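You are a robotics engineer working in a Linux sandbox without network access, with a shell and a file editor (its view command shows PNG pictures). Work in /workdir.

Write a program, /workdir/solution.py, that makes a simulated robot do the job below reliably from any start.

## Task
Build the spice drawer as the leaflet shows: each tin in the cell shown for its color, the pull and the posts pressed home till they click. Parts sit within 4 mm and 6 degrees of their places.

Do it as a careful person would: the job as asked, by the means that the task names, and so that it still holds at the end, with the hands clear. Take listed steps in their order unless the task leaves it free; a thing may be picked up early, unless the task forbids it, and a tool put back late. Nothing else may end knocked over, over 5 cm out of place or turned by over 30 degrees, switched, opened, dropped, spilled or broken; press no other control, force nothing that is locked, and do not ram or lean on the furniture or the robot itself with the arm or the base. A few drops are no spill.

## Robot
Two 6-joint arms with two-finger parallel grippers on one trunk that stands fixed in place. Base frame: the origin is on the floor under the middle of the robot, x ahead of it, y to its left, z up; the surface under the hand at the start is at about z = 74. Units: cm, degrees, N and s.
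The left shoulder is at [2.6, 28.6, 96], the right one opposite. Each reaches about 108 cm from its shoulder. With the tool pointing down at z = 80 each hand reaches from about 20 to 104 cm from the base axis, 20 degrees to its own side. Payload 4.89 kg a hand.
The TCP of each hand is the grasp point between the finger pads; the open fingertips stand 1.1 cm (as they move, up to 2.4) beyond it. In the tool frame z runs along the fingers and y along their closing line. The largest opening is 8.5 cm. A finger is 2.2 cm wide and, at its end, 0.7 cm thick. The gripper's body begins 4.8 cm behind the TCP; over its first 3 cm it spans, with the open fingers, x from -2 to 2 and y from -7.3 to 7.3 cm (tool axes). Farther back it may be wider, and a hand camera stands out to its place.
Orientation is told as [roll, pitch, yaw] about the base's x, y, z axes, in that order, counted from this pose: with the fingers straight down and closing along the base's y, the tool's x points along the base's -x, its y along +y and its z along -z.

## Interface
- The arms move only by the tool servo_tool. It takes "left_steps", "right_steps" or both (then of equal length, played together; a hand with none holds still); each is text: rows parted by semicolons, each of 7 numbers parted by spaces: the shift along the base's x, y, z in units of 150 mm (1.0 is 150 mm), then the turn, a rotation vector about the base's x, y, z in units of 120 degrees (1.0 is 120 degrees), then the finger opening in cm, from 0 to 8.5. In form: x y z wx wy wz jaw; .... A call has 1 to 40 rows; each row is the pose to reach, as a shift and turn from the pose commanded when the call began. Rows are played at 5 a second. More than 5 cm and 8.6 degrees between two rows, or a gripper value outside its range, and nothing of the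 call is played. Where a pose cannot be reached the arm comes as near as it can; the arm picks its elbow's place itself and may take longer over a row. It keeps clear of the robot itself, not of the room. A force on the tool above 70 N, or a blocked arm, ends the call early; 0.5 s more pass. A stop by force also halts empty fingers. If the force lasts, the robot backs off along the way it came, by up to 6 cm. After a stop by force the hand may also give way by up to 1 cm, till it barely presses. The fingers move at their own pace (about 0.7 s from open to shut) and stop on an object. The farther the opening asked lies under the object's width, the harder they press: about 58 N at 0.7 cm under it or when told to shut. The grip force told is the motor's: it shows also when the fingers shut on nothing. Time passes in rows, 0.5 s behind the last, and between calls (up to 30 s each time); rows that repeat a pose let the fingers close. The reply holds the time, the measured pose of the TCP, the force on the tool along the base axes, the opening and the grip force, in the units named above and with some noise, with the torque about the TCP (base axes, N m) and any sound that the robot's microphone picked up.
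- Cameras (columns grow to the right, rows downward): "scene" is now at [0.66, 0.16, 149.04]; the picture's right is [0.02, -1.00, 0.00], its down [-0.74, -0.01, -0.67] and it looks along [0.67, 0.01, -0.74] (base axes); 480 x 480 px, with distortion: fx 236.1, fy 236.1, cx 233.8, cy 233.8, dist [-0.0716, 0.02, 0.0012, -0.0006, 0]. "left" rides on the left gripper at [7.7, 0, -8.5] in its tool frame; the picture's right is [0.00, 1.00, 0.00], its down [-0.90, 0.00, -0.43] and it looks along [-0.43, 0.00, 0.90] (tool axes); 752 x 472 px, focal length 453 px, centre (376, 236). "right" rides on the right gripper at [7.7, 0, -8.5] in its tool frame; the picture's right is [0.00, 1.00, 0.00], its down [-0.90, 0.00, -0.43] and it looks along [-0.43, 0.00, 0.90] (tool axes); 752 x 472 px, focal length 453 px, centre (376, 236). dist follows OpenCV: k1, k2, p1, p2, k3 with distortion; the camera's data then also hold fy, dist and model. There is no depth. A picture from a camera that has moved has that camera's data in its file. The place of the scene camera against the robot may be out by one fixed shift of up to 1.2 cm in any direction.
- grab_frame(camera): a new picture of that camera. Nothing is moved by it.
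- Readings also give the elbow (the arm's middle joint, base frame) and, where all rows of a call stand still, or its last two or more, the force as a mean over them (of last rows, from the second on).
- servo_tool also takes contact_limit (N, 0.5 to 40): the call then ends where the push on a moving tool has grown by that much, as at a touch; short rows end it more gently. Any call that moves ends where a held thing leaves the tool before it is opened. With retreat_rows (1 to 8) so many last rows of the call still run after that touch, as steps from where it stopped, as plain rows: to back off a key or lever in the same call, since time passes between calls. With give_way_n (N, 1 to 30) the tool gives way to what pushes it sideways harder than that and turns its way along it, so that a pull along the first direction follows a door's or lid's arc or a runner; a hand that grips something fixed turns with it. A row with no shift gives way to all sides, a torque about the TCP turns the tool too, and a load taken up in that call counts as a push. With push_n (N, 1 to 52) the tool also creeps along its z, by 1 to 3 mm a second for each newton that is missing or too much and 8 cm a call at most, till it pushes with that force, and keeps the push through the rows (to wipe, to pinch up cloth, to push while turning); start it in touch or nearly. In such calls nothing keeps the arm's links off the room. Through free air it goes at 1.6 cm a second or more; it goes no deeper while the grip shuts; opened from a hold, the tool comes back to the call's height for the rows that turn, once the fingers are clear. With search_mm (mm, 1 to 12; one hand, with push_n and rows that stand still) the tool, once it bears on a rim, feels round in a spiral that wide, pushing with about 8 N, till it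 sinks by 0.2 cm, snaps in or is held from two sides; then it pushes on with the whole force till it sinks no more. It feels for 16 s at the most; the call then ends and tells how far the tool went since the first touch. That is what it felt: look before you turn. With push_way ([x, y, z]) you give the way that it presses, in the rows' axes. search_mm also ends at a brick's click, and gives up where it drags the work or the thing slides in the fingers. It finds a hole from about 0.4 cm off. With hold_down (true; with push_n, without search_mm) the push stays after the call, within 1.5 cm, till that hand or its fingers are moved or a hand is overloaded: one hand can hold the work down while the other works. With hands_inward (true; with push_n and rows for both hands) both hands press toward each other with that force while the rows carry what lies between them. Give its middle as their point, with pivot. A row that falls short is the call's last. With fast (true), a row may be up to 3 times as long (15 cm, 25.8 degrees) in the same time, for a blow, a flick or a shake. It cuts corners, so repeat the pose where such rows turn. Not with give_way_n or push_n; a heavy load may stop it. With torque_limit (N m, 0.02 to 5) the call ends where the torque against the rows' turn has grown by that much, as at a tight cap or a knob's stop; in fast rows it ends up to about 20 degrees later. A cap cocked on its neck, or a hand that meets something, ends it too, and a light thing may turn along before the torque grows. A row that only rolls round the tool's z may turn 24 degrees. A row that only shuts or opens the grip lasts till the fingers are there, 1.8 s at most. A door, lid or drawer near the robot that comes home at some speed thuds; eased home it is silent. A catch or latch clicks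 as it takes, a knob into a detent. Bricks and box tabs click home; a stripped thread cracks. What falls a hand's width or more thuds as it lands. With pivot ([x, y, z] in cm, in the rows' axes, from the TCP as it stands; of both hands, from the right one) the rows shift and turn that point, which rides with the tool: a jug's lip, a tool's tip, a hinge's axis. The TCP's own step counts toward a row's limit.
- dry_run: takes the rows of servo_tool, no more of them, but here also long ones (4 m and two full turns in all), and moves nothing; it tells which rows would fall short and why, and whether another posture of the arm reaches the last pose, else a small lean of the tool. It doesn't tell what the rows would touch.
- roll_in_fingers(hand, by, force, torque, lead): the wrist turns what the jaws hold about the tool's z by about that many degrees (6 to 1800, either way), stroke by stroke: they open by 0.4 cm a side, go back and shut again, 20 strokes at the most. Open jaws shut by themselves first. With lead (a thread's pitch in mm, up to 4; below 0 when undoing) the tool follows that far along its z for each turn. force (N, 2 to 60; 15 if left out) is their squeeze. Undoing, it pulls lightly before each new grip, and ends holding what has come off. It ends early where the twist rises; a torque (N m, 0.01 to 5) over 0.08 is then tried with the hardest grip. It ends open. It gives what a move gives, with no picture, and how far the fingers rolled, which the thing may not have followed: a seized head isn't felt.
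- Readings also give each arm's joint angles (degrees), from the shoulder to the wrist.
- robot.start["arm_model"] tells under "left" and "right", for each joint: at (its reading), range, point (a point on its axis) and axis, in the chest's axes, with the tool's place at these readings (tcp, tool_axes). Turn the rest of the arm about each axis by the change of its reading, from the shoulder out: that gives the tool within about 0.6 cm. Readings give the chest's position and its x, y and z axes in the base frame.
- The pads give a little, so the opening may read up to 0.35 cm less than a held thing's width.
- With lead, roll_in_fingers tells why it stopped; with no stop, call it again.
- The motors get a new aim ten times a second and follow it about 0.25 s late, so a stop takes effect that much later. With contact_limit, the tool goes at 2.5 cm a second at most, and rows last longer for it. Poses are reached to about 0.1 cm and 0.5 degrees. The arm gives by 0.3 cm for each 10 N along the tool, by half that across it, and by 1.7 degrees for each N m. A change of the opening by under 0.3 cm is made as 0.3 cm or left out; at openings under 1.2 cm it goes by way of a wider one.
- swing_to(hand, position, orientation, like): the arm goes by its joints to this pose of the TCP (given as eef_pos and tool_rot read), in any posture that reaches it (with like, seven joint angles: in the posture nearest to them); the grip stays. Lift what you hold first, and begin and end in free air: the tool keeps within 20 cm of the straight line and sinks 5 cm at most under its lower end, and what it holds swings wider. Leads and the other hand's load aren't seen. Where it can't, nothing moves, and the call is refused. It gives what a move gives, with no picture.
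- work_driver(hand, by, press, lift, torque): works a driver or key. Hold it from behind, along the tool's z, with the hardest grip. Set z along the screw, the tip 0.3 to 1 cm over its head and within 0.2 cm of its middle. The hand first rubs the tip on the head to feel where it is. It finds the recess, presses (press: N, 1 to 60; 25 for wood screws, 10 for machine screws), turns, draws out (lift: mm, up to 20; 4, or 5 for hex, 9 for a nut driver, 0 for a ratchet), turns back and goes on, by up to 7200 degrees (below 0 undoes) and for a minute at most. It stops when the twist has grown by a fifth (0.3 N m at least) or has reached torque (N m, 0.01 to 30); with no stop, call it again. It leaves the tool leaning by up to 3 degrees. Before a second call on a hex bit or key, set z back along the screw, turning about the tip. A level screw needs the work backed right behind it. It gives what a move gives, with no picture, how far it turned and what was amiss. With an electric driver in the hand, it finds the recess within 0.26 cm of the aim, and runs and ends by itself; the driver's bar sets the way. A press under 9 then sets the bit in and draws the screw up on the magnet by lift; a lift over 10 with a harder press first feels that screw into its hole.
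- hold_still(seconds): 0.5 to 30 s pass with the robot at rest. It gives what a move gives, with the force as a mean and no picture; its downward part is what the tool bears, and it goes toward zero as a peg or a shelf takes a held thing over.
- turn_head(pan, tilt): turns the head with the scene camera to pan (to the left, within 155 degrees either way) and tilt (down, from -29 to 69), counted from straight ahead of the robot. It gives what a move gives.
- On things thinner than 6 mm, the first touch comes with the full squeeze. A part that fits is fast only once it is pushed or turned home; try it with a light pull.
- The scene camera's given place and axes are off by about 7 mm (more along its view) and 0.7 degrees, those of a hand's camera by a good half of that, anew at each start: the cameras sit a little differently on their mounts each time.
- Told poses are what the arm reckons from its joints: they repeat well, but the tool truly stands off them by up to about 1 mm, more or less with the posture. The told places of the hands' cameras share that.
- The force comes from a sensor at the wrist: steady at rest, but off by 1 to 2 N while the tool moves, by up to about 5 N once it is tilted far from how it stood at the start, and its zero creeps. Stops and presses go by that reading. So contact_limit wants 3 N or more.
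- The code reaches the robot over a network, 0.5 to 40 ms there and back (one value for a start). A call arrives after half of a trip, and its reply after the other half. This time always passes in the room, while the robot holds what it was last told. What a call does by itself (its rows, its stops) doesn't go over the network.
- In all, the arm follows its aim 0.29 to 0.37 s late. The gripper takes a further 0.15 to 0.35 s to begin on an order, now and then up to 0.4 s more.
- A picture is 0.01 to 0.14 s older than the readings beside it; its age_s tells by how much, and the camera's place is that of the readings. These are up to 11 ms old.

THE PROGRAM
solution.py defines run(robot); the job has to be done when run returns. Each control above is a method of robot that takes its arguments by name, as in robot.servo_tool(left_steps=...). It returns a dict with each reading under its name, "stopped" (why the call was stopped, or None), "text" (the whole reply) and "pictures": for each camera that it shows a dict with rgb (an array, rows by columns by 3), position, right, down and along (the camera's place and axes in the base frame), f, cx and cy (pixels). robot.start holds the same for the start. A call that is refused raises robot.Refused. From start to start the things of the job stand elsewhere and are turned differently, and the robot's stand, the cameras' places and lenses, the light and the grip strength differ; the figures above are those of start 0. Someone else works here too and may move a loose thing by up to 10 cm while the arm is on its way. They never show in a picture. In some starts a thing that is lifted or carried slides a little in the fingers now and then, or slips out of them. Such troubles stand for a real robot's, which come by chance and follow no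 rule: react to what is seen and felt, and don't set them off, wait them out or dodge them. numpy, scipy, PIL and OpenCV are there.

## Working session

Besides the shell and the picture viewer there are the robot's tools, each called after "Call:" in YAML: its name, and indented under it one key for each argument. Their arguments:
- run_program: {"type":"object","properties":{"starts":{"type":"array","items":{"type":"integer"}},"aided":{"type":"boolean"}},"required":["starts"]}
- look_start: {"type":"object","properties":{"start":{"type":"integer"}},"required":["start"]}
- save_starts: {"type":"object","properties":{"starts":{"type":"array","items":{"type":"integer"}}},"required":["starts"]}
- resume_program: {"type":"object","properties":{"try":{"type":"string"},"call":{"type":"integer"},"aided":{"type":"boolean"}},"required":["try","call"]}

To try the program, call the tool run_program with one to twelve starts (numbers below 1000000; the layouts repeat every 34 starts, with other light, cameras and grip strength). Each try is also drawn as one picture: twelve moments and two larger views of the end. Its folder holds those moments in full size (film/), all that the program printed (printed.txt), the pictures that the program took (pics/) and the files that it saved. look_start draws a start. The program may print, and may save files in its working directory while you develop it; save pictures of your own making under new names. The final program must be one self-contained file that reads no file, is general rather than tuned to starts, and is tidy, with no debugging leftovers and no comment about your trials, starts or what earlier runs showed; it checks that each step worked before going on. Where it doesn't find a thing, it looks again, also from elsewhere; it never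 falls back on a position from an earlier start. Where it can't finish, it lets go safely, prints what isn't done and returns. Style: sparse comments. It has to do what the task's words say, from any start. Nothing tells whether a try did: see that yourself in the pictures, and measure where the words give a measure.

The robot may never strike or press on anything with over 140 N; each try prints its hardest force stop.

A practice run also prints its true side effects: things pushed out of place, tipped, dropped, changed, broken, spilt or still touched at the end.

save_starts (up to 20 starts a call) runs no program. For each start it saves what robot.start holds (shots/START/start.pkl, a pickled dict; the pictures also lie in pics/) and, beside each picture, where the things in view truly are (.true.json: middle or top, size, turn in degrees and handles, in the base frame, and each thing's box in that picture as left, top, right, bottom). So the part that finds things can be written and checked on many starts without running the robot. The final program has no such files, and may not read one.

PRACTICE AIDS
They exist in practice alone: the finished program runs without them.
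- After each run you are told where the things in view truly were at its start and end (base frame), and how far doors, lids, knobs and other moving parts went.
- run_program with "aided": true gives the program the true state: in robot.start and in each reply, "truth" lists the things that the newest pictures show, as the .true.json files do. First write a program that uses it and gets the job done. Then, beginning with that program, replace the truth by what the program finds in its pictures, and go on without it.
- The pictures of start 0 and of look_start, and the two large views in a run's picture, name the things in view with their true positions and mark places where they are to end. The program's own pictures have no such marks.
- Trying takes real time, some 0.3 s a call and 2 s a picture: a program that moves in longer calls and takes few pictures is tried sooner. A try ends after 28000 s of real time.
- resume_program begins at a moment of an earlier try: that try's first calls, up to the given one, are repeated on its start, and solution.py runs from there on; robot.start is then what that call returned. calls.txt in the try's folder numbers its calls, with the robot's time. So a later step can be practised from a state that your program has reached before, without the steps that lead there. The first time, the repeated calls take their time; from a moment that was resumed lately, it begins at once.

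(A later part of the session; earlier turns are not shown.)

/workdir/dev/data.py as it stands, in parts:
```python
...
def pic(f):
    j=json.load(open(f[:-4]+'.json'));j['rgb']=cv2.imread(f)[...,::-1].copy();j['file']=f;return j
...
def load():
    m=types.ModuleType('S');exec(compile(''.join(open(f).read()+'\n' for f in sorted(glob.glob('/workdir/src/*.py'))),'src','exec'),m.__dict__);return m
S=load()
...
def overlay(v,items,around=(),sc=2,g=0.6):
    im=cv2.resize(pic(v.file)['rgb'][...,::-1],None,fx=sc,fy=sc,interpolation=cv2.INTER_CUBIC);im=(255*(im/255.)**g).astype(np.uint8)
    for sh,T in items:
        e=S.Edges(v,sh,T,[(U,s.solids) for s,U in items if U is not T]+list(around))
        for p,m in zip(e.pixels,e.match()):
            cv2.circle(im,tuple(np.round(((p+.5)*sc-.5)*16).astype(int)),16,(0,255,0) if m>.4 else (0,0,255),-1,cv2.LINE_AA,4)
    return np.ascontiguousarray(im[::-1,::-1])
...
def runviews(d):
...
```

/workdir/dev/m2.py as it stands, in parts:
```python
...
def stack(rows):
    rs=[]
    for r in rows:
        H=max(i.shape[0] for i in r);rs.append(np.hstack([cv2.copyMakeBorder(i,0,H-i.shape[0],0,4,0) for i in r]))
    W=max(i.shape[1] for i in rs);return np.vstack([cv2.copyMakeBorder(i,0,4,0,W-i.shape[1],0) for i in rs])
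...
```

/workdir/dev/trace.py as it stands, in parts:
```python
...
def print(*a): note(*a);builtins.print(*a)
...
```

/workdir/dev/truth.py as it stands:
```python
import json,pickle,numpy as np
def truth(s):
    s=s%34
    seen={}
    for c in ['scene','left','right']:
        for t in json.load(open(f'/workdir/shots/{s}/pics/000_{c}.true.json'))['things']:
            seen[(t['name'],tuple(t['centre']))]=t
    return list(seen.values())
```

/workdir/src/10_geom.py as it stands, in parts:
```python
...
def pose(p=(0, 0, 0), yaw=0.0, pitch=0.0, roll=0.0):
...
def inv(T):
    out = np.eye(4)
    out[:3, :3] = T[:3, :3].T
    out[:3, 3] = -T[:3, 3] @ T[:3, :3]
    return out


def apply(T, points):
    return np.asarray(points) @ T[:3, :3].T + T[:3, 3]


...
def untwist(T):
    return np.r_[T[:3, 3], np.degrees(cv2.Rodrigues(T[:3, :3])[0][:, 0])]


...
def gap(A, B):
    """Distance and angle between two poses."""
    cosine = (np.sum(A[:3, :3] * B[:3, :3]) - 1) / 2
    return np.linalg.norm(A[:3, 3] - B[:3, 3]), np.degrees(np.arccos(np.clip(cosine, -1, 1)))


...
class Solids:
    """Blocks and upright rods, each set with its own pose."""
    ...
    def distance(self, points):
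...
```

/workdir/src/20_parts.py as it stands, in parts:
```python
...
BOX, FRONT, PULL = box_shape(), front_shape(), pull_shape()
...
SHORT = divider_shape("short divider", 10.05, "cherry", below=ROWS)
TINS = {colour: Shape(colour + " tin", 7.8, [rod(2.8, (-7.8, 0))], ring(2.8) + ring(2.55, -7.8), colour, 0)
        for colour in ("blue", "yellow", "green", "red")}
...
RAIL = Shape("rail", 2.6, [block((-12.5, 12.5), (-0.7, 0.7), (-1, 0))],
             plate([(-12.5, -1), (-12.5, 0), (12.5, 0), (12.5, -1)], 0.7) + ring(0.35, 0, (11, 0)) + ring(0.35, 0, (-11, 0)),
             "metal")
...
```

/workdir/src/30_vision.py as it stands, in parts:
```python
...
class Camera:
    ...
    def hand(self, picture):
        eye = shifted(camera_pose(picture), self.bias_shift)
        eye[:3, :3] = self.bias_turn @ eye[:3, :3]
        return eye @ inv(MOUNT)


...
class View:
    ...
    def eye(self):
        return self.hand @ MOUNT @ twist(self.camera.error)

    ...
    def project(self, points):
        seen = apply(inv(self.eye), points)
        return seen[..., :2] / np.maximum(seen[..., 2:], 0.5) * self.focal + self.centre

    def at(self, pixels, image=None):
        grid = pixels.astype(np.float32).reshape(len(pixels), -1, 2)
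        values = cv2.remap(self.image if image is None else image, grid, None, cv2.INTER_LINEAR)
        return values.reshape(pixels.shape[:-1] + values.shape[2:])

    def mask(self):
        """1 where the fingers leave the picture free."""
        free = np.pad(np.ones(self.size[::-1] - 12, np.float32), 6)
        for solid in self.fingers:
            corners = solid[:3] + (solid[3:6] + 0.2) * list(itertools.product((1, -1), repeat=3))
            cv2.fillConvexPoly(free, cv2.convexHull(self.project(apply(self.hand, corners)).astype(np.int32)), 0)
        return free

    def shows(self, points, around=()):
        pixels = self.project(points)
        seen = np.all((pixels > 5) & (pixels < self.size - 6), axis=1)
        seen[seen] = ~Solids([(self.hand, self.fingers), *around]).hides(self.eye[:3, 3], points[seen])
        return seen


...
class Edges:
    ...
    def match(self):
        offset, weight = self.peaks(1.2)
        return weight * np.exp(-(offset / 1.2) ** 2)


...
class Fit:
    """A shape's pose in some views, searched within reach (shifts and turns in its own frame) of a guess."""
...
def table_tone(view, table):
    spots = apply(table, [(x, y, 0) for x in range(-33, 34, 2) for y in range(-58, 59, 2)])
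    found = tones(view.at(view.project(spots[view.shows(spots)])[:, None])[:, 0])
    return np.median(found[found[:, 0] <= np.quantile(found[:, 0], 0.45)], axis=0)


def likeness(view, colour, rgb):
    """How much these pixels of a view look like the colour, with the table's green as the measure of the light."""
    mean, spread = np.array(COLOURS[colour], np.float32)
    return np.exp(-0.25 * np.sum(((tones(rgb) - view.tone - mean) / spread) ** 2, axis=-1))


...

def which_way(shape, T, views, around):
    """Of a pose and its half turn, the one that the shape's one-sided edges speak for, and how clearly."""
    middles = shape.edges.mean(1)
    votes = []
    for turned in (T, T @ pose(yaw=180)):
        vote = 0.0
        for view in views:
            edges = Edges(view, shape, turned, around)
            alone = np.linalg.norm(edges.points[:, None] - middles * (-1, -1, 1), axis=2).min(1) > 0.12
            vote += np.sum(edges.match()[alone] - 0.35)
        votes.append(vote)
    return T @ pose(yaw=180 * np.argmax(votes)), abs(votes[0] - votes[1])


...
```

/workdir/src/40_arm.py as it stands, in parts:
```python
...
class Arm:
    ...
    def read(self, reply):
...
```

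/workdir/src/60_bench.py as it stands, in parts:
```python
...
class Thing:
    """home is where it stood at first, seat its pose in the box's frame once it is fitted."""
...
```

View /workdir/tmp/v.png

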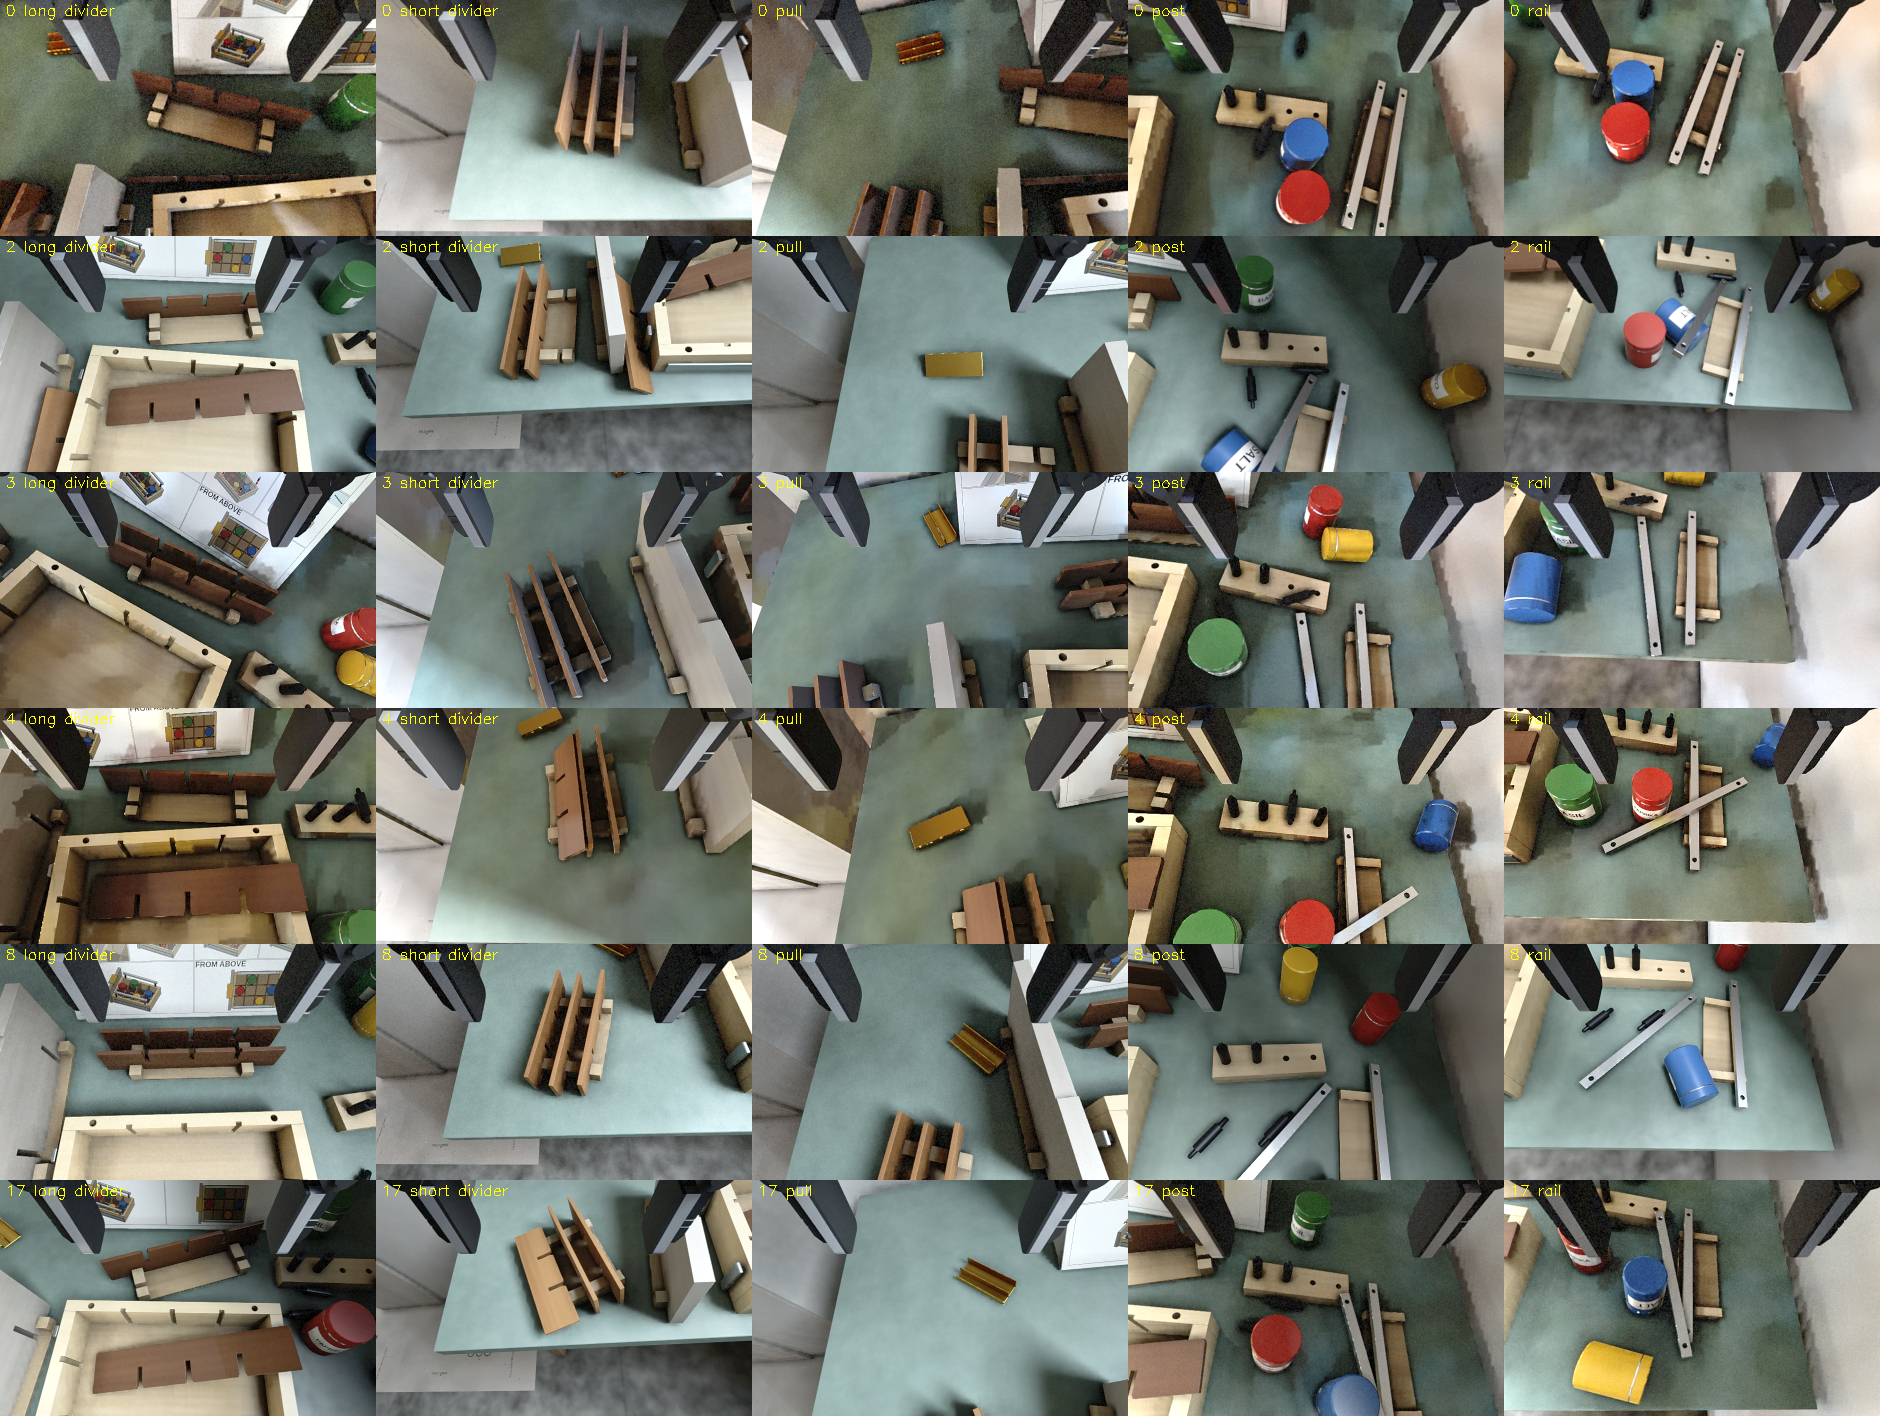

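```bash
cd /workdir/dev; cat > mk_sights.py <<'E'
from data import *
import re
names={s.name:s for s in [S.BOX,S.POST_RACK,*S.STOCK]}
out=[]
for d in sorted(glob.glob('/workdir/runs/017_start*')):
    V=runviews(d);table,leaf,things=pickle.load(open(d+'/bench.pkl','rb'))
    things=[S.Thing(names[n],T) for n,T in things];left=list(things);drawn=set();done=set()
    for l in open(d+'/log.txt'):
        if l.startswith('draw'): drawn.add(' '.join(l.split()[1:3]) if 'divider' in l else l.split()[1])
        m=re.match(r'sight (.*) #(\d+) q ([\d.]+)',l)
        if m and m[1] not in drawn:
            v=V[int(m[2])];c=[t for t in left if t.shape.name==m[1]]
            if not c: continue
            t=min(c,key=lambda t:np.abs(S.apply(S.inv(t.pose),v.hand[:3,3]))@([0.1,1,0] if t.shape.period else [1,1,0]))
            around=[(u.pose,u.shape.solids) for u in left if u is not t]+[u.rest for u in things]
            f=S.Fit(t.shape,t.pose,[v],(0.4,0.4,0,0,0,1*bool(t.shape.period)),around)
            out.append((d,int(m[2]),m[1],f.pose,around,f.quality));left.remove(t)
out+=[('/workdir/runs/017_start23',k,'long divider',S.pose((x,y,80),-96),[],0.5) for k,x,y in ((80,93.16,5.11),(147,93.39,5.19),(215,93.21,4.68),(282,93.15,4.85))]
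pickle.dump(out,open('/workdir/tmp/sights.pkl','wb'));print(len(out),sum(o[5]<0.35 for o in out))
E
python3 mk_sights.py
cat > t_sight.py <<'E'
from data import *
import collections
names={s.name:s for s in [S.BOX,S.POST_RACK,*S.STOCK]}
rng=np.random.default_rng(0);res=collections.defaultdict(list);cur=None
for d,k,name,T,around,q in pickle.load(open('/workdir/tmp/sights.pkl','rb')):
    if d!=cur: V=runviews(d);cur=d
    sh=names[name];v=V[k];turn=4*bool(sh.period)
    if q<0.3 or 'tin' in name: continue
    for r in range(4):
        g=T@S.pose((rng.uniform(-1,1)*(1.7 if turn else .9),rng.uniform(-.9,.9),0),rng.uniform(-.6,.6)*turn)
        f=S.Fit(sh,g,[v],(2 if turn else 1.2,1.2,0,0,0,turn),around)
        e=S.untwist(S.inv(T)@f.pose);ok=abs(e[0])<.2 and abs(e[1])<.15
        res[name].append((ok,f.quality,d[-7:],k,e[0]))
for n,r in res.items():
    print(n,len(r),'bad',sum(not x[0] for x in r),[(x[2][-2:],x[3],round(x[4],1)) for x in r if not x[0]][:12])
E
time python3 t_sight.py
```

```text
172 0
long divider 88 bad 19 [('t1', 42, np.float64(1.1)), ('t1', 67, np.float64(1.0)), ('11', 40, np.float64(1.1)), ('11', 65, np.float64(1.1)), ('11', 65, np.float64(1.1)), ('14', 48, np.float64(1.1)), ('14', 48, np.float64(1.1)), ('14', 74, np.float64(1.1)), ('26', 45, np.float64(1.0)), ('26', 45, np.float64(1.0)), ('t5', 71, np.float64(1.1)), ('23', 80, np.float64(-1.1))]
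short divider 132 bad 1 [('26', 130, np.float64(1.2))]
front 44 bad 0 []
pull 36 bad 0 []
post 160 bad 8 [('t1', 360, np.float64(-0.6)), ('t1', 360, np.float64(1.7)), ('t1', 393, np.float64(0.3)), ('14', 386, np.float64(-0.0)), ('19', 446, np.float64(0.3)), ('21', 460, np.float64(1.1)), ('33', 434, np.float64(1.6)), ('t5', 326, np.float64(-0.5))]
rail 68 bad 7 [('t1', 476, np.float64(-1.8)), ('14', 443, np.float64(-1.2)), ('14', 468, np.float64(1.8)), ('21', 492, np.float64(1.2)), ('21', 492, np.float64(1.2)), ('21', 516, np.float64(-2.1)), ('21', 516, np.float64(-1.8))]
real	0m36.803s
user	0m56.756s
sys	0m0.568s
```

```bash
cd /workdir; python3 - <<'E'
import re
p='src/30_vision.py';s=open(p).read()
s=s.replace('''def which_way(shape, T, views, around):''','''def slid_along(shape, T, view, reach=10.0):
    """The pose shifted along its length to where the ends and gaps of its top meet a change from its own colour."""
    count, shifts = int((shape.high[0] + 1) / 0.05), np.arange(-reach, reach + 0.01, 0.05)
    line = np.arange(-count - len(shifts) // 2, count + len(shifts) // 2 + 1)[:, None] * (0.05, 0, 0)
    solid = Solids([(np.eye(4), shape.solids)]).distance(line - (0, 0, 0.35 * (shape is FRONT) + 0.1)) < 0
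    seen = view.shows(apply(T, line))
    if not np.any(seen & solid):
        return T
    across = line[:, None] + np.linspace(-0.15, 0.15, 5)[:, None] * (0, 1, 0)
    found = np.log(view.at(view.project(apply(T, across))).mean(1) + 8)
    other = np.tanh(np.linalg.norm(found - np.median(found[seen & solid], axis=0), axis=1) / 0.6)
    step = np.r_[-np.ones(6), np.zeros(3), np.ones(6)] / 6
    rise = np.correlate(other, step, "same") * (np.correlate(seen, np.ones(len(step)), "same") == len(step))
    ends = -np.gradient(solid * 1.0)[len(shifts) // 2:-(len(shifts) // 2)]
    return T @ pose((shifts[np.argmax(np.correlate(rise, ends, "valid") - 0.03 * np.abs(shifts))], 0, 0))


def which_way(shape, T, views, around):''')
open(p,'w').write(s)
E
cd dev; cat > t_sight.py <<'E'
from data import *
import collections
names={s.name:s for s in [S.BOX,S.POST_RACK,*S.STOCK]}
rng=np.random.default_rng(0);res=collections.defaultdict(list);cur=None
for d,k,name,T,around,q in pickle.load(open('/workdir/tmp/sights.pkl','rb')):
    if d!=cur: V=runviews(d);cur=d
    sh=names[name];v=V[k];turn=4*bool(sh.period)
    if q<0.3 or not turn: continue
    for r in range(4):
        g=T@S.pose((rng.uniform(-1,1)*[0.2,1.7,1.7,7][r],rng.uniform(-.9,.9),0),rng.uniform(-.6,.6)*turn)
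        f=S.Fit(sh,g,[v],(1,1.2,0,0,0,turn),around)
        A=S.slid_along(sh,f.pose,v)
        f=S.Fit(sh,A,[v],(0.35,0.3,0,0,0,1),around)
        e=S.untwist(S.inv(T)@f.pose);ok=abs(e[0])<.2 and abs(e[1])<.15
        res[name].append((ok,f.quality,d[-7:],k,e[0],r,S.untwist(S.inv(T)@A)[0]))
for n,r in res.items():
    print(n,len(r),'bad',sum(not x[0] for x in r),'sd',np.std([x[6] for x in r if x[0]]).round(2),['%s#%d r%d %.1f'%(x[2][-2:],x[3],x[5],x[4]) for x in r if not x[0]][:16])
E
time python3 t_sight.py
```

```text
long divider 88 bad 4 sd 0.04 ['23#147 r0 -6.6', '23#147 r1 -6.6', '23#147 r2 -6.6', '23#147 r3 -6.6']
short divider 132 bad 23 sd 0.09 ['t1#119 r0 0.6', 't1#119 r1 0.6', 't1#119 r2 0.6', 't1#143 r0 0.6', 't1#143 r1 0.6', 't1#143 r2 0.6', '14#123 r0 0.6', '14#123 r1 0.6', '14#123 r2 0.6', '14#123 r3 0.6', '14#148 r0 0.6', '14#148 r1 0.6', '14#148 r2 0.6', '19#91 r0 -0.6', '19#91 r1 -0.6', '19#91 r2 -0.6']
front 44 bad 18 sd 0.04 ['t1#167 r0 8.1', 't1#167 r1 8.1', 't1#167 r2 8.1', '11#163 r3 8.1', '14#172 r0 8.1', '14#172 r1 8.1', '14#172 r2 8.1', '14#172 r3 8.1', '19#167 r0 -8.1', '19#167 r1 -8.1', '19#167 r2 -8.1', '19#167 r3 8.2', '26#178 r3 -8.2', '33#197 r0 -8.5', '33#197 r1 -8.5', '33#197 r2 -8.5']
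pull 36 bad 1 sd 0.09 ['31#229 r2 -2.6']
rail 68 bad 41 sd 0.03 ['14#443 r3 1.8', '19#507 r0 -1.8', '19#507 r1 -1.8', '19#507 r2 -1.8', '19#507 r3 -1.8', '19#535 r0 -1.8', '19#535 r1 -1.8', '19#535 r2 -1.8', '19#535 r3 -1.8', '21#516 r0 1.8', '21#516 r1 1.8', '21#516 r2 1.8', '21#516 r3 1.8', '22#440 r0 -1.7', '22#440 r1 -1.7', '22#440 r2 -1.7']
real	0m43.029s
user	1m7.770s
sys	0m0.901s
```

```bash
cd /workdir; python3 - <<'E'
import re,glob,collections
import numpy as np
p='src/30_vision.py';s=open(p).read()
a=s.index('def slid_along');b=s.index('def which_way');open(p,'w').write(s[:a]+s[b:])
R=collections.defaultdict(list)
for f in sorted(glob.glob('runs/01[78]_start*/log.txt')):
    for l in open(f):
        m=re.match(r'sight (.*) #(\d+) q ([\d.]+) n (\d+) col ([\d.]+) \[(.*?)\]',l)
        if m:
            v=np.array(m[6].split(),float);n=m[1] if 'tin' not in m[1] else 'tin';R[n].append([float(m[3]),int(m[4]),float(m[5]),*np.abs(v)])
            if abs(v[0])>.35 or abs(v[1])>.35 or abs(v[2])>1 or float(m[3])<.42: print(f[5:-8],l.strip())
for n,r in R.items(): print(n,len(r),np.quantile(r,[.05,.5,.95],axis=0).round(2).T.tolist())
E
```

```text
017_start1 sight post #393 q 0.41 n 46 col 0.13 [-0.03 -0.04  0.  ]
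017_start23 sight long divider #80 q 0.49 n 111 col 0.58 [1.11 1.13 0.37]
017_start23 sight long divider #215 q 0.66 n 110 col 0.54 [ 0.65  0.11 -0.2 ]
017_start31 sight long divider #58 q 0.19 n 102 col 0.31 [-0.33 -0.2  -2.29]
017_start31 sight long divider #103 q 0.50 n 106 col 0.36 [0.14 1.19 1.35]
017_start31 sight pull #229 q 0.39 n 54 col 0.17 [-0.06 -0.03  0.09]
017_start33 sight long divider #75 q 0.27 n 102 col 0.58 [-0.46 -0.18  3.57]
017_start33 sight post #414 q 0.14 n 47 col 0.01 [0.26 0.05 0.  ]
017_start33 sight post #434 q 0.13 n 47 col 0.01 [-0.99  1.15  0.  ]
017_start33 sight post #454 q 0.13 n 47 col 0.01 [ 0.28 -0.11  0.  ]
018_start0 sight post #81 q 0.32 n 45 col 0.24 [-0.06 -0.07  0.  ]
018_start0 sight post #89 q 0.36 n 45 col 0.23 [-0.06 -0.02  0.  ]
018_start2 sight blue tin #65 q 0.41 n 52 col 0.27 [-0.06 -0.2   0.  ]
018_start3 sight post #90 q 0.40 n 47 col 0.23 [ 0.03 -0.01  0.  ]
long divider 39 [[0.43, 0.67, 0.84], [73.8, 96.0, 108.2], [0.31, 0.61, 0.78], [0.0, 0.04, 0.48], [0.0, 0.04, 0.3], [0.01, 0.1, 1.44]]
short divider 40 [[0.82, 0.86, 0.93], [69.0, 77.0, 82.0], [0.42, 0.76, 0.9], [0.0, 0.04, 0.09], [0.0, 0.03, 0.07], [0.01, 0.08, 0.25]]
front 12 [[0.84, 0.9, 0.95], [64.0, 64.0, 65.0], [0.48, 0.8, 0.85], [0.01, 0.04, 0.17], [0.01, 0.02, 0.08], [0.02, 0.08, 0.28]]
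pull 22 [[0.46, 0.76, 0.92], [12.0, 51.0, 52.95], [0.21, 0.5, 0.88], [0.0, 0.03, 0.06], [0.01, 0.04, 0.17], [0.03, 0.09, 0.62]]
tin 52 [[0.45, 0.66, 0.81], [24.0, 52.0, 52.0], [0.28, 0.73, 0.88], [0.0, 0.03, 0.09], [0.01, 0.03, 0.13], [0.0, 0.0, 0.0]]
post 52 [[0.24, 0.63, 0.85], [27.0, 46.5, 47.0], [0.04, 0.2, 0.24], [0.0, 0.02, 0.16], [0.0, 0.02, 0.1], [0.0, 0.0, 0.0]]
rail 25 [[0.78, 0.84, 0.93], [80.0, 106.0, 110.0], [0.34, 0.66, 0.82], [0.01, 0.03, 0.15], [0.0, 0.03, 0.09], [0.01, 0.07, 0.39]]
```

```bash
cd /workdir/dev; cat > t_d1.py <<'E'
from data import *
ims=[]
for n,k,box in ((17,7,(130,290,400,472)),(8,7,(150,60,420,242)),(8,7,(260,200,530,382)),(17,2,(340,110,610,292))):
    d='/workdir/runs/018_start%d'%n;V=runviews(d);groups,spots,things,table=pickle.load(open(d+'/drops.pkl','rb'))
    im=pic(V[int(groups[k][0][1:])].file)['rgb'][::-1,::-1,::-1].astype(float)
    im=(255*np.clip(im/np.quantile(im,.995),0,1)**0.65).astype(np.uint8)[box[1]:box[3],box[0]:box[2]]
    ims.append(cv2.resize(im,None,fx=2.5,fy=2.5,interpolation=cv2.INTER_CUBIC))
cv2.imwrite('../tmp/v.png',np.vstack([np.hstack(ims[:2]),np.hstack(ims[2:])]))
E
python3 t_d1.py
```

```text
(no output)
```

View /workdir/tmp/v.png

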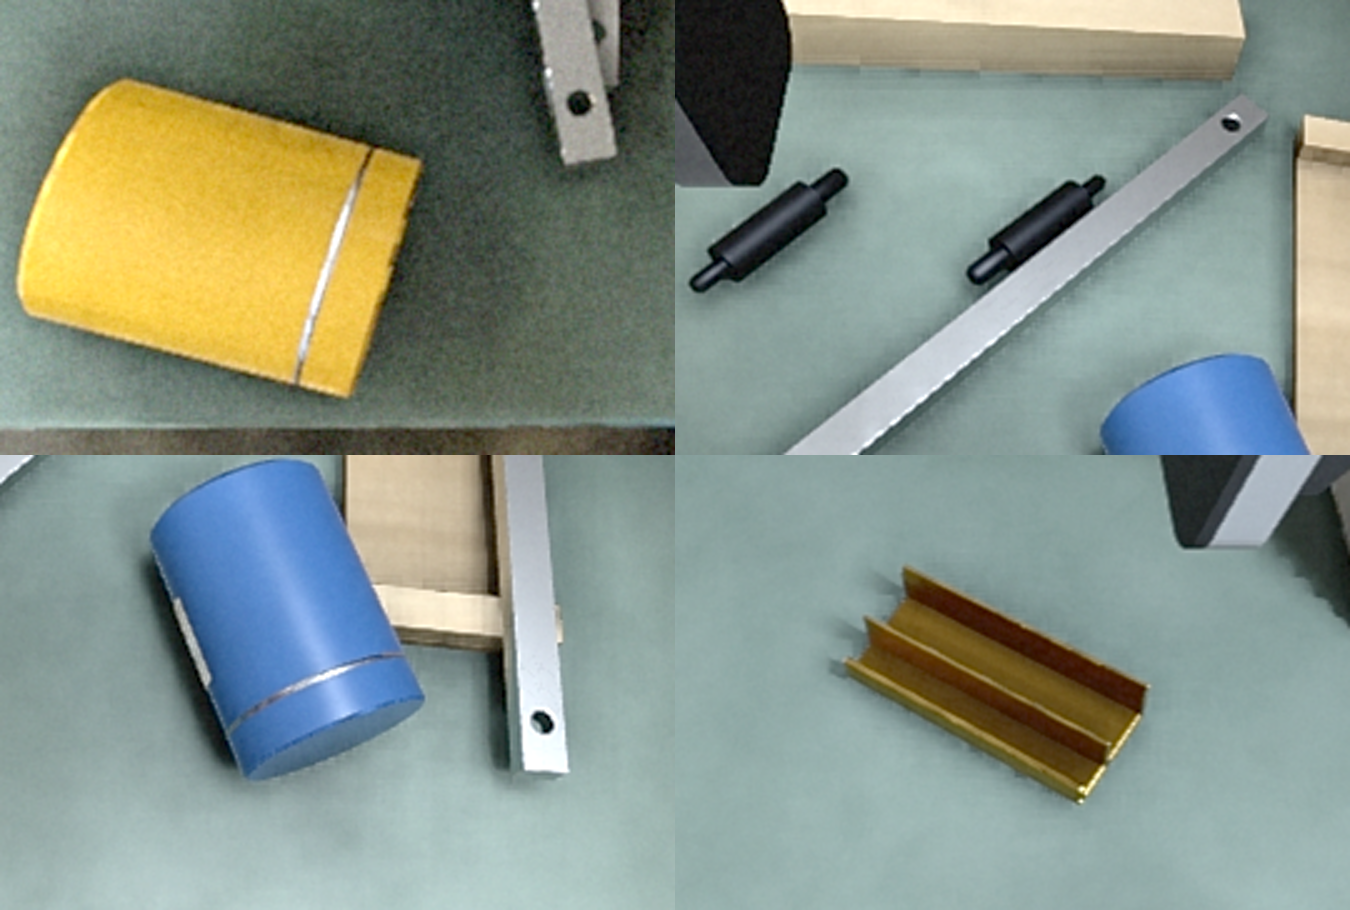

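```bash
cd /workdir; cat > src/35_hunt.py <<'E'
# ---------------------------------------------------------------- finding a fallen part

@lru_cache(maxsize=None)
def core_and_shell(shape):
    """Points well inside a shape and points just outside it."""
    points = np.random.default_rng(0).uniform(shape.low - 1, shape.high + 1, (20000, 3))
    away = Solids([(np.eye(4), shape.solids)]).distance(points)
    return points[away < -0.1][:50], points[(away > 0.6) & (away < 1)][:70]


def colour_clouds(colour, views, area, half, around, cell):
    """For a grid over the area: how much its points look like the colour on average, and in the view where they least do."""
    xs, ys, zs = (np.arange(a, b, cell) for a, b in ((-half[0], half[0]), (-half[1], half[1]), (-cell, 14)))
    maps = [np.dstack([likeness(v, colour, v.image), v.mask()]) for v in views]
    mean, least = np.zeros((2, len(xs), len(ys), len(zs)), np.float32)
    for k, z in enumerate(zs):
        grid = apply(area, np.stack(np.broadcast_arrays(xs[:, None], ys, z), -1))
        like, valid = np.moveaxis([v.at(v.project(grid), m) for v, m in zip(views, maps)], -1, 0)
        valid = valid > 0.99
        mean[..., k] = (like * valid).sum(0) / (valid.sum(0) + 0.5)
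        least[..., k] = np.where(valid, like, 1).min(0) * valid.any(0)
        likely = mean[..., k] > 0.1
        mean[..., k][likely] -= Solids(around).distance(grid[likely]) < -0.1
    mean[..., 0] = -1
    return mean, least


def rough_poses(shape, views, area, half, around, count, cell=0.4):
    """Poses in any attitude at which a shape fills a cloud of its colour, found by climbing from many random ones."""
    mean, least = colour_clouds(shape.colour, views, area, half, around, cell)
    corner, middle, random = np.array([-half[0], -half[1], -cell]), (shape.low + shape.high) / 2, np.random.default_rng(0)

    def score(places, turns):
        values = []
        for cloud, points in zip((mean, least), core_and_shell(shape)):
            index = np.rint((places[:, None] + (points - middle) @ turns.transpose(0, 2, 1) - corner) / cell).astype(int)
            values.append(cloud[tuple(np.clip(index, 0, np.subtract(cloud.shape, 1)).T)].mean(0))
        return values[0] - values[1]

    weights = np.maximum(mean, 0).ravel().astype(float) ** 3 + 1e-9
    spots = random.choice(len(weights), 30000, p=weights / weights.sum())
    places = corner + cell * np.transpose(np.unravel_index(spots, mean.shape))
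    turns = Rotation.from_quat(random.normal(size=(len(places), 4))).as_matrix()
    keep = np.argsort(-score(places, turns))[:400]
    places, turns, size = places[keep], turns[keep], (shape.high - shape.low) / 2
    for spread in np.geomspace(1, 0.06, 30):
        steps = random.normal(size=(2, 24, len(places), 3)) * spread * (np.arange(24) > 0)[:, None, None]
        steps *= random.uniform(0, 1, steps.shape) < 0.6
        tried_places = (places + np.einsum("nij,knj->kni", turns, steps[0] * (0.5 + size / 3))).reshape(-1, 3)
        tilts = Rotation.from_rotvec(steps[1].reshape(-1, 3) * 2 / np.hypot(np.roll(size, 1), np.roll(size, 2))).as_matrix()
        tried_turns = np.tile(turns, (24, 1, 1)) @ tilts
        scores = score(tried_places, tried_turns).reshape(24, -1)
        best = scores.argmax(0) * len(places) + np.arange(len(places))
        places, turns = tried_places[best], tried_turns[best]
    poses = []
    for k in np.argsort(-scores.max(0)):
        T = pose(places[k])
        T[:3, :3] = turns[k]
        T = area @ T @ pose(-middle)
        points = apply(T, core_and_shell(shape)[0])
        if all(np.median(Solids([(P, shape.solids)]).distance(points)) > 0.35 for P in poses):
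            poses.append(T)
        if len(poses) == count:
            break
    return poses


def attitudes(shape, T):
    """A pose and those that fill about the same space the other ways up and round."""
    middle = (shape.low + shape.high) / 2
    rolls = range(0, 360, 45) if shape is RAIL else (0, 180)
    return [T @ pose(middle, yaw, 0, roll) @ pose(-middle) for yaw in (0, 180)[:1 + (shape.period == 360)] for roll in rolls[:4]]


def colour_fill(shape, T, views, around):
    points, found = apply(T, core_and_shell(shape)[0]), [np.zeros(3)]
    for view in views:
        seen = points[view.shows(points, around)]
        if len(seen):
            found.append(likeness(view, shape.colour, view.at(view.project(seen)[:, None])[:, 0]))
    return np.concatenate(found).mean()


def find_fallen(shape, views, area, half, around):
    """The best pose of a shape in any attitude, and how good it is."""
    lever, found = np.hypot(np.roll(shape.high - shape.low, 1), np.roll(shape.high - shape.low, 2)) / 2, []
    reach = np.r_[0.7, 0.7, 0.7, np.minimum(np.degrees(0.8 / lever), 20) * (1, 1, bool(shape.period))]
    for rough in rough_poses(shape, views, area, half, around, 6):
        near = sorted(views, key=lambda v: gap(v.eye, rough)[0] - 20 * v.shows(apply(rough, core_and_shell(shape)[0])).mean())[:4]
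        for T in attitudes(shape, rough):
            for k in (1, 0.5):
                fit = Fit(shape, T, near, k * reach, around)
                T = fit.pose
            found.append((fit.match.sum() / (fit.seen + 20), colour_fill(shape, T, near, around), T))
    found.sort(key=lambda f: -f[0] - 0.5 * f[1])
    return found
E
cd dev; cat > t_hunt.py <<'E'
from data import *
import time
names={s.name:s for s in [S.BOX,S.POST_RACK,*S.STOCK]}
rows=[]
want=sys.argv[1].split(',');starts=list(map(int,sys.argv[2:])) or (0,2,3,4,8,17)
for n in starts:
    d='/workdir/runs/018_start%d'%n;V=runviews(d);groups,spots,things,table=pickle.load(open(d+'/drops.pkl','rb'))
    around=[(T,s) for _,T,s,r in things]+[(T,r) for _,T,s,r in things if r]
    sv=[V[int(x[1:])] for x in groups['survey']]
    for v in sv: v.tone=S.table_tone(v,table)
    ims=[]
    for k,(name,p,home) in enumerate(spots):
        if not any(w in name for w in want) or (name=='post' and spots[k-1][0]=='post'): continue
        sh=names[name];t0=time.time()
        views=sv+[V[int(x[1:])] for x in groups[k]]
        F=S.find_fallen(sh,views,table,(36,61),around)
        q,c,T=F[0]
        print(n,name,'%.0fs'%(time.time()-t0),'mid',S.apply(T,(sh.low+sh.high)/2).round(1),'z',T[:3,2].round(2),' '.join('%.2f/%.2f'%f[:2] for f in F[:4]),flush=True)
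        P=S.apply(T,S.core_and_shell(sh)[0])
        for v in sorted(views,key=lambda v:S.gap(v.eye,T)[0]-40*v.shows(P,around).mean())[:2]:
            im=overlay(v,[(sh,T)],around,sc=2);px=v.project(P).mean(0);h=int(np.clip(np.ptp(v.project(P),axis=0).max()*1.3,110,420))
            c=((v.size-px)*2);im=cv2.getRectSubPix(im,(2*h,2*h),tuple(map(float,c)));im=cv2.resize(im,(300,300),interpolation=cv2.INTER_AREA)
            cv2.putText(im,'%d %s'%(n,name),(5,15),0,.5,(0,255,255),1);ims.append(im)
    rows+=ims
while len(rows)%6: rows.append(rows[0]*0)
cv2.imwrite('../tmp/v.png',np.vstack([np.hstack(rows[i:i+6]) for i in range(0,len(rows),6)]))
E
time python3 t_hunt.py divider,post
```

```text
0 long divider 12s mid [95.6 10.9 77.6] z [ 0.46 -0.14 -0.88] 0.50/0.25 0.30/0.60 0.33/0.51 0.28/0.49
0 short divider 8s mid [64.   2.9 85.7] z [ 0.17 -0.96  0.23] 0.16/0.55 0.20/0.43 0.10/0.61 0.13/0.54
0 post 6s mid [ 80.7 -23.7  75.3] z [-0.5   0.26 -0.83] 0.21/0.78 0.20/0.79 0.13/0.87 0.15/0.80
2 long divider 9s mid [78.   2.9 77.9] z [-1.   -0.05 -0.  ] 0.68/0.74 0.48/0.71 0.18/0.65 0.16/0.66
2 short divider 9s mid [69.3 23.1 77.2] z [0.06 0.14 0.99] 0.33/0.68 0.37/0.46 0.33/0.51 0.24/0.69
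2 post 6s mid [ 80.8 -24.6  74.6] z [-0.98 -0.19  0.01] 0.63/0.58 0.56/0.59 0.47/0.63 0.42/0.64
3 long divider 10s mid [88.6 -5.  81.5] z [ 0.49  0.03 -0.87] 0.42/0.76 0.46/0.67 0.41/0.75 0.38/0.76
3 short divider 10s mid [ 99.5 -11.8  80.2] z [ 0.87 -0.48  0.12] 0.28/0.40 0.26/0.41 0.28/0.31 0.24/0.39
3 post 7s mid [ 79.8 -30.   76.6] z [ 0.51 -0.76 -0.41] 0.35/0.77 0.32/0.71 0.24/0.73 0.22/0.73
4 long divider 13s mid [ 73.2 -12.2  85.4] z [-1.   -0.04 -0.07] 0.19/0.59 0.19/0.58 0.13/0.68 0.17/0.57
4 short divider 10s mid [73.7 34.3 78.2] z [ 0.04  0.05 -1.  ] 0.26/0.65 0.27/0.58 0.26/0.59 0.22/0.62
4 post 7s mid [ 84.9 -36.7  78.2] z [ 0.  0. -1.] 0.60/0.85 0.60/0.84 0.42/0.86 0.36/0.88
8 long divider 11s mid [88.6  1.5 82.3] z [-0.36 -0.58  0.73] 0.42/0.68 0.38/0.70 0.36/0.63 0.38/0.54
8 short divider 9s mid [68.4 41.4 77.3] z [ 0.   -0.01  1.  ] 0.79/0.57 0.54/0.52 0.32/0.48 0.36/0.38
8 post 6s mid [ 72.  -17.9  74.7] z [-0.8   0.6  -0.01] 0.71/0.58 0.61/0.58 0.44/0.57 0.43/0.58
17 long divider 12s mid [70.7 -1.3 78.1] z [-1.   -0.09  0.01] 0.67/0.71 0.50/0.70 0.31/0.69 0.17/0.68
17 short divider 10s mid [64.3 42.7 76.7] z [-0.34  0.94 -0.  ] 0.74/0.85 0.74/0.85 0.74/0.85 0.74/0.85
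17 post 7s mid [ 97.2 -18.8  75. ] z [-0.1  -0.03  0.99] 0.27/0.68 0.25/0.69 0.25/0.69 0.24/0.65
real	2m50.567s
user	4m19.992s
sys	0m1.681s
```

View /workdir/tmp/v.png

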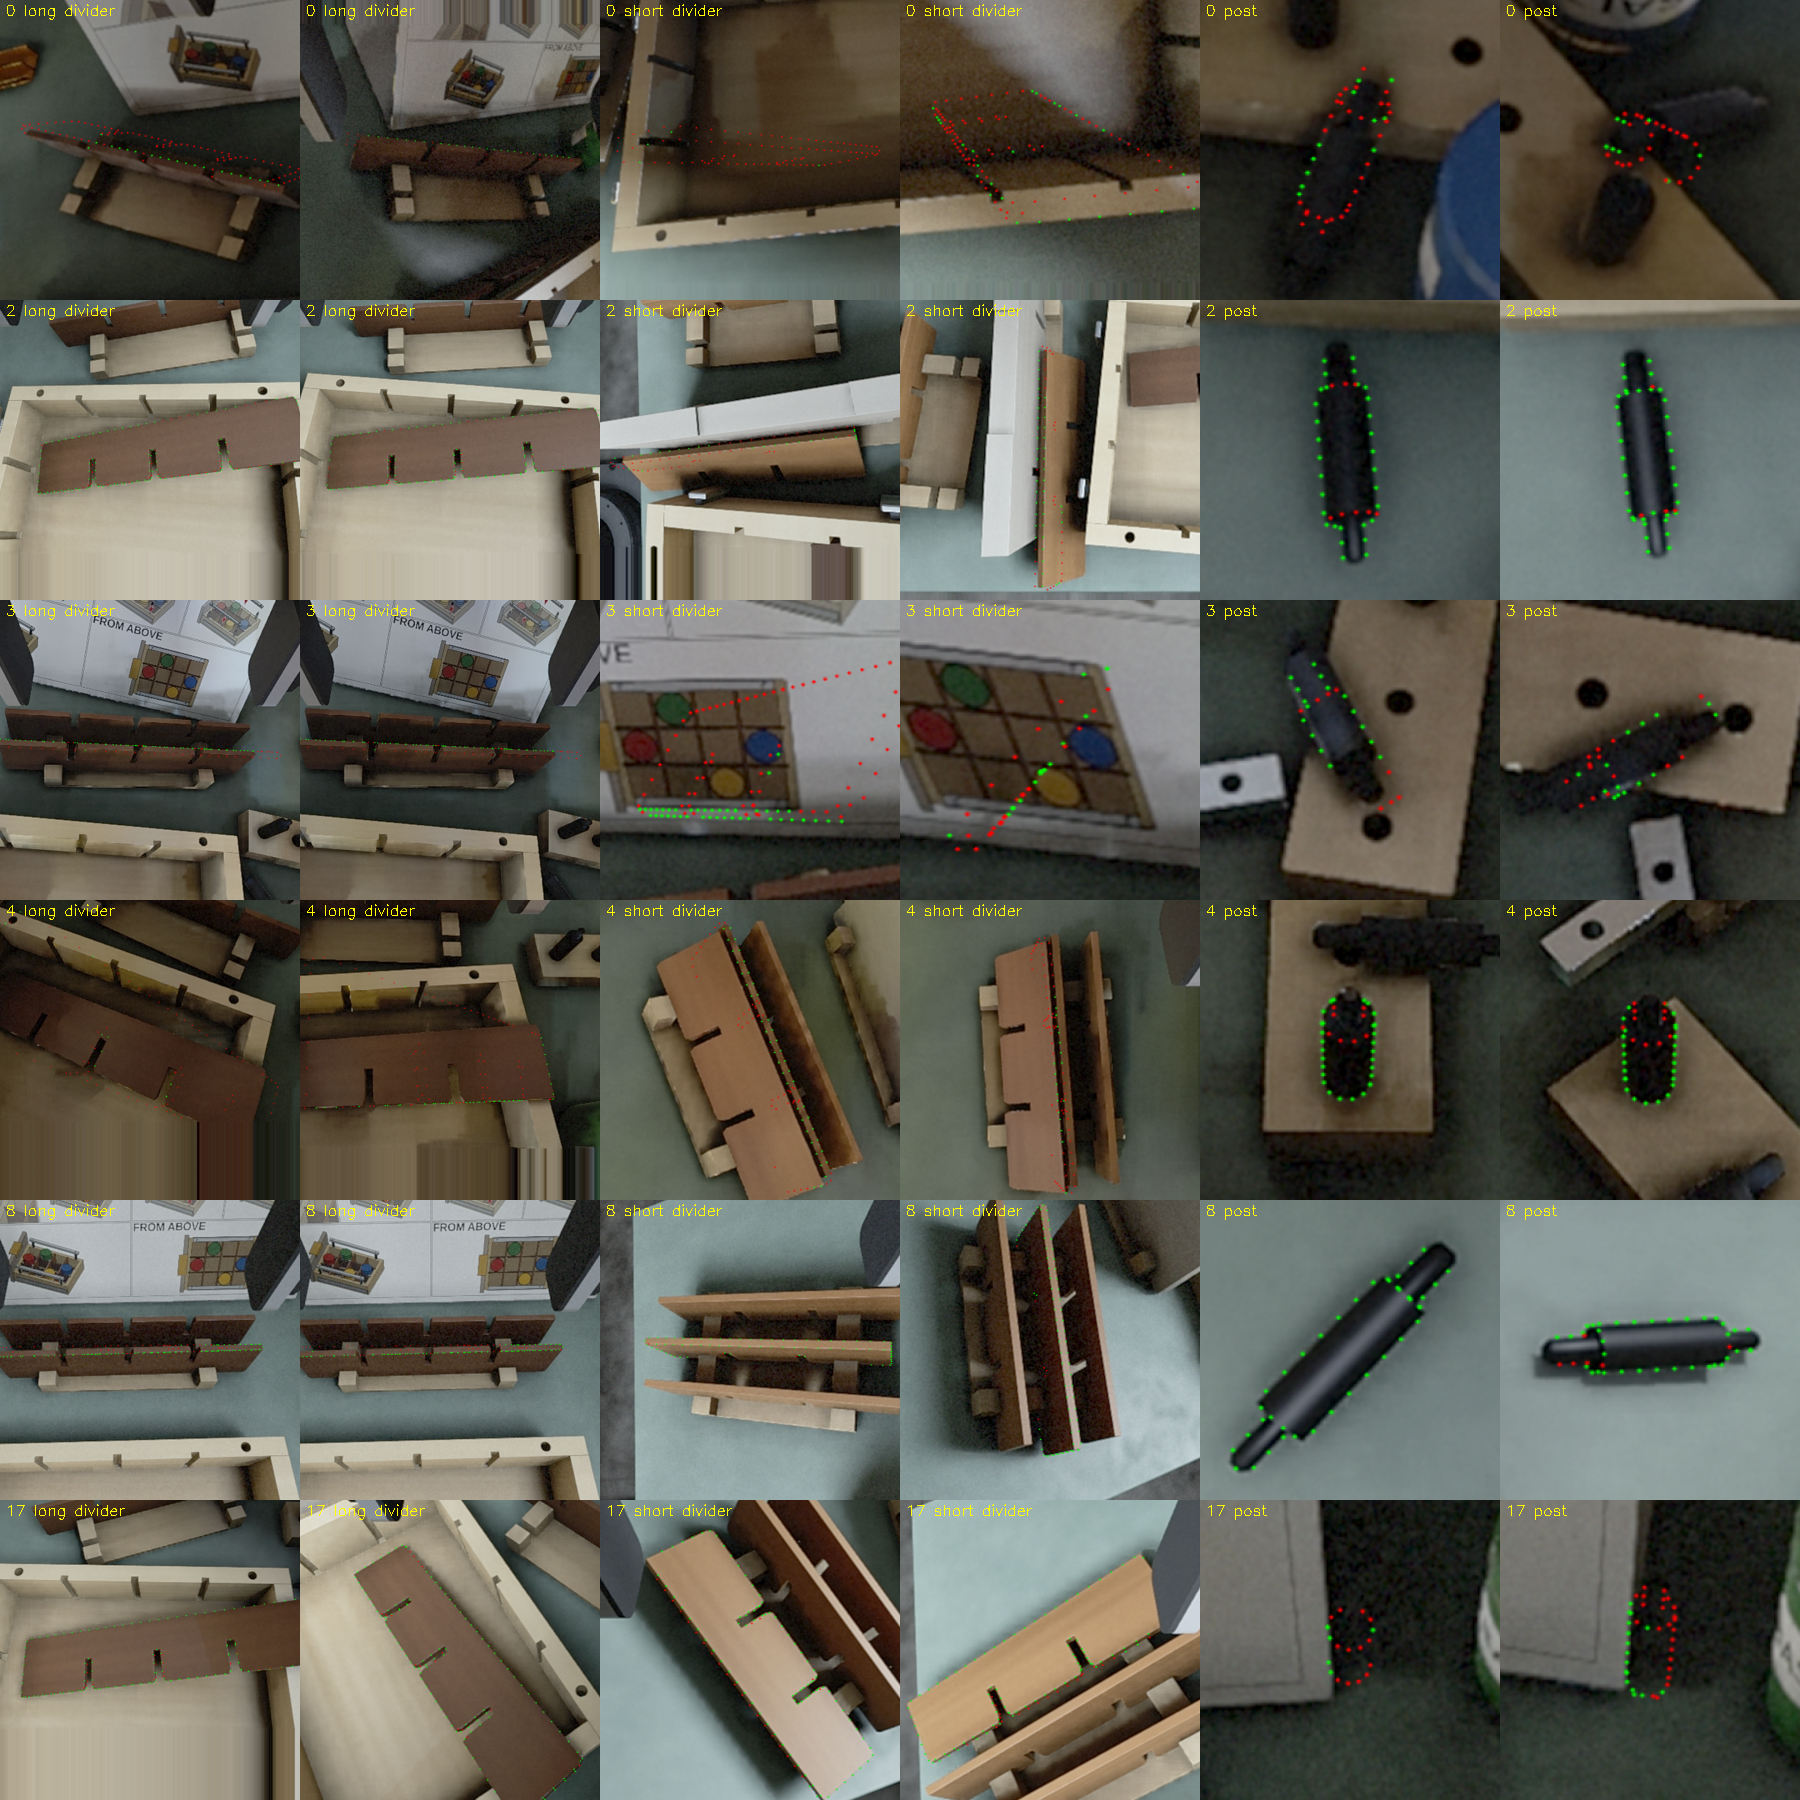

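```bash
cd /workdir; sed -i 's/ring(2.8) + ring(2.55, -7.8), colour/ring(2.8) + ring(2.8, -1.2) + ring(2.55, -7.8), colour/' src/20_parts.py; cd dev; time python3 t_hunt.py pull,blue,rail
```

```text
0 pull 6s mid [115.5   6.9  78.4] z [-0.61 -0.75 -0.24] 0.42/0.16 0.41/0.16 0.37/0.16 0.36/0.16
0 blue tin 4s mid [ 77.6 -28.3  80.7] z [-0.09 -0.34 -0.94] 0.22/0.52 0.19/0.54
0 rail 14s mid [ 79.5 -39.1  76.1] z [-0.  0.  1.] 0.74/0.86 0.74/0.86 0.52/0.79 0.52/0.79
2 pull 15s mid [90.  43.  76.7] z [ 0.94 -0.04  0.33] 0.34/0.67 0.28/0.65 0.30/0.59 0.25/0.68
2 blue tin 3s mid [ 71.8 -23.1  77.7] z [ 0.01 -0.07  1.  ] 0.17/0.42 0.16/0.35
2 rail 11s mid [ 72.7 -28.6  78.6] z [ 0.24 -0.25  0.94] 0.66/0.71 0.66/0.71 0.62/0.44 0.38/0.80
3 pull 10s mid [107.2  26.3  75. ] z [ 0.01 -0.05 -1.  ] 0.65/0.43 0.52/0.37 0.42/0.49 0.38/0.56
3 blue tin 3s mid [ 60.9 -17.6  77. ] z [-0.99 -0.1  -0.04] 0.52/0.67 0.23/0.74
3 rail 12s mid [ 66.9 -39.   76.2] z [-0.   -0.06 -1.  ] 0.76/0.85 0.76/0.85 0.76/0.85 0.75/0.86
4 pull 15s mid [92.8 42.  77.6] z [-0.85 -0.41  0.32] 0.27/0.80 0.28/0.78 0.25/0.83 0.25/0.80
4 blue tin 5s mid [ 86.5 -58.2  77. ] z [ 0.87 -0.49 -0.01] 0.62/0.66 0.53/0.67 0.20/0.66 0.22/0.60
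4 rail 13s mid [ 68.4 -39.4  76.8] z [ 0.05 -0.17 -0.98] 0.65/0.67 0.65/0.67 0.45/0.81 0.49/0.70
8 pull 8s mid [ 97.1 -25.7  79.4] z [-0.32 -0.95 -0.  ] 0.27/0.42 0.16/0.54 0.19/0.47 0.19/0.45
8 blue tin 3s mid [ 62.8 -32.6  76.8] z [-0.92 -0.39  0.  ] 0.65/0.70 0.52/0.74
8 rail 12s mid [ 70.5 -25.9  74.5] z [-0.08 -0.1  -0.99] 0.60/0.72 0.60/0.72 0.47/0.86 0.50/0.76
17 pull 11s mid [96.  35.4 74.9] z [ 0.   -0.02 -1.  ] 0.61/0.35 0.52/0.40 0.50/0.29 0.37/0.55
17 blue tin 4s mid [ 68.3 -30.2  80.7] z [ 0.1   0.3  -0.95] 0.25/0.67 0.24/0.63 0.18/0.56 0.19/0.51
17 rail 14s mid [ 71.5 -33.9  77.1] z [ 0.01 -0.06 -1.  ] 0.70/0.85 0.70/0.85 0.62/0.62 0.62/0.61
real	2m50.539s
user	4m29.787s
sys	0m1.221s
```

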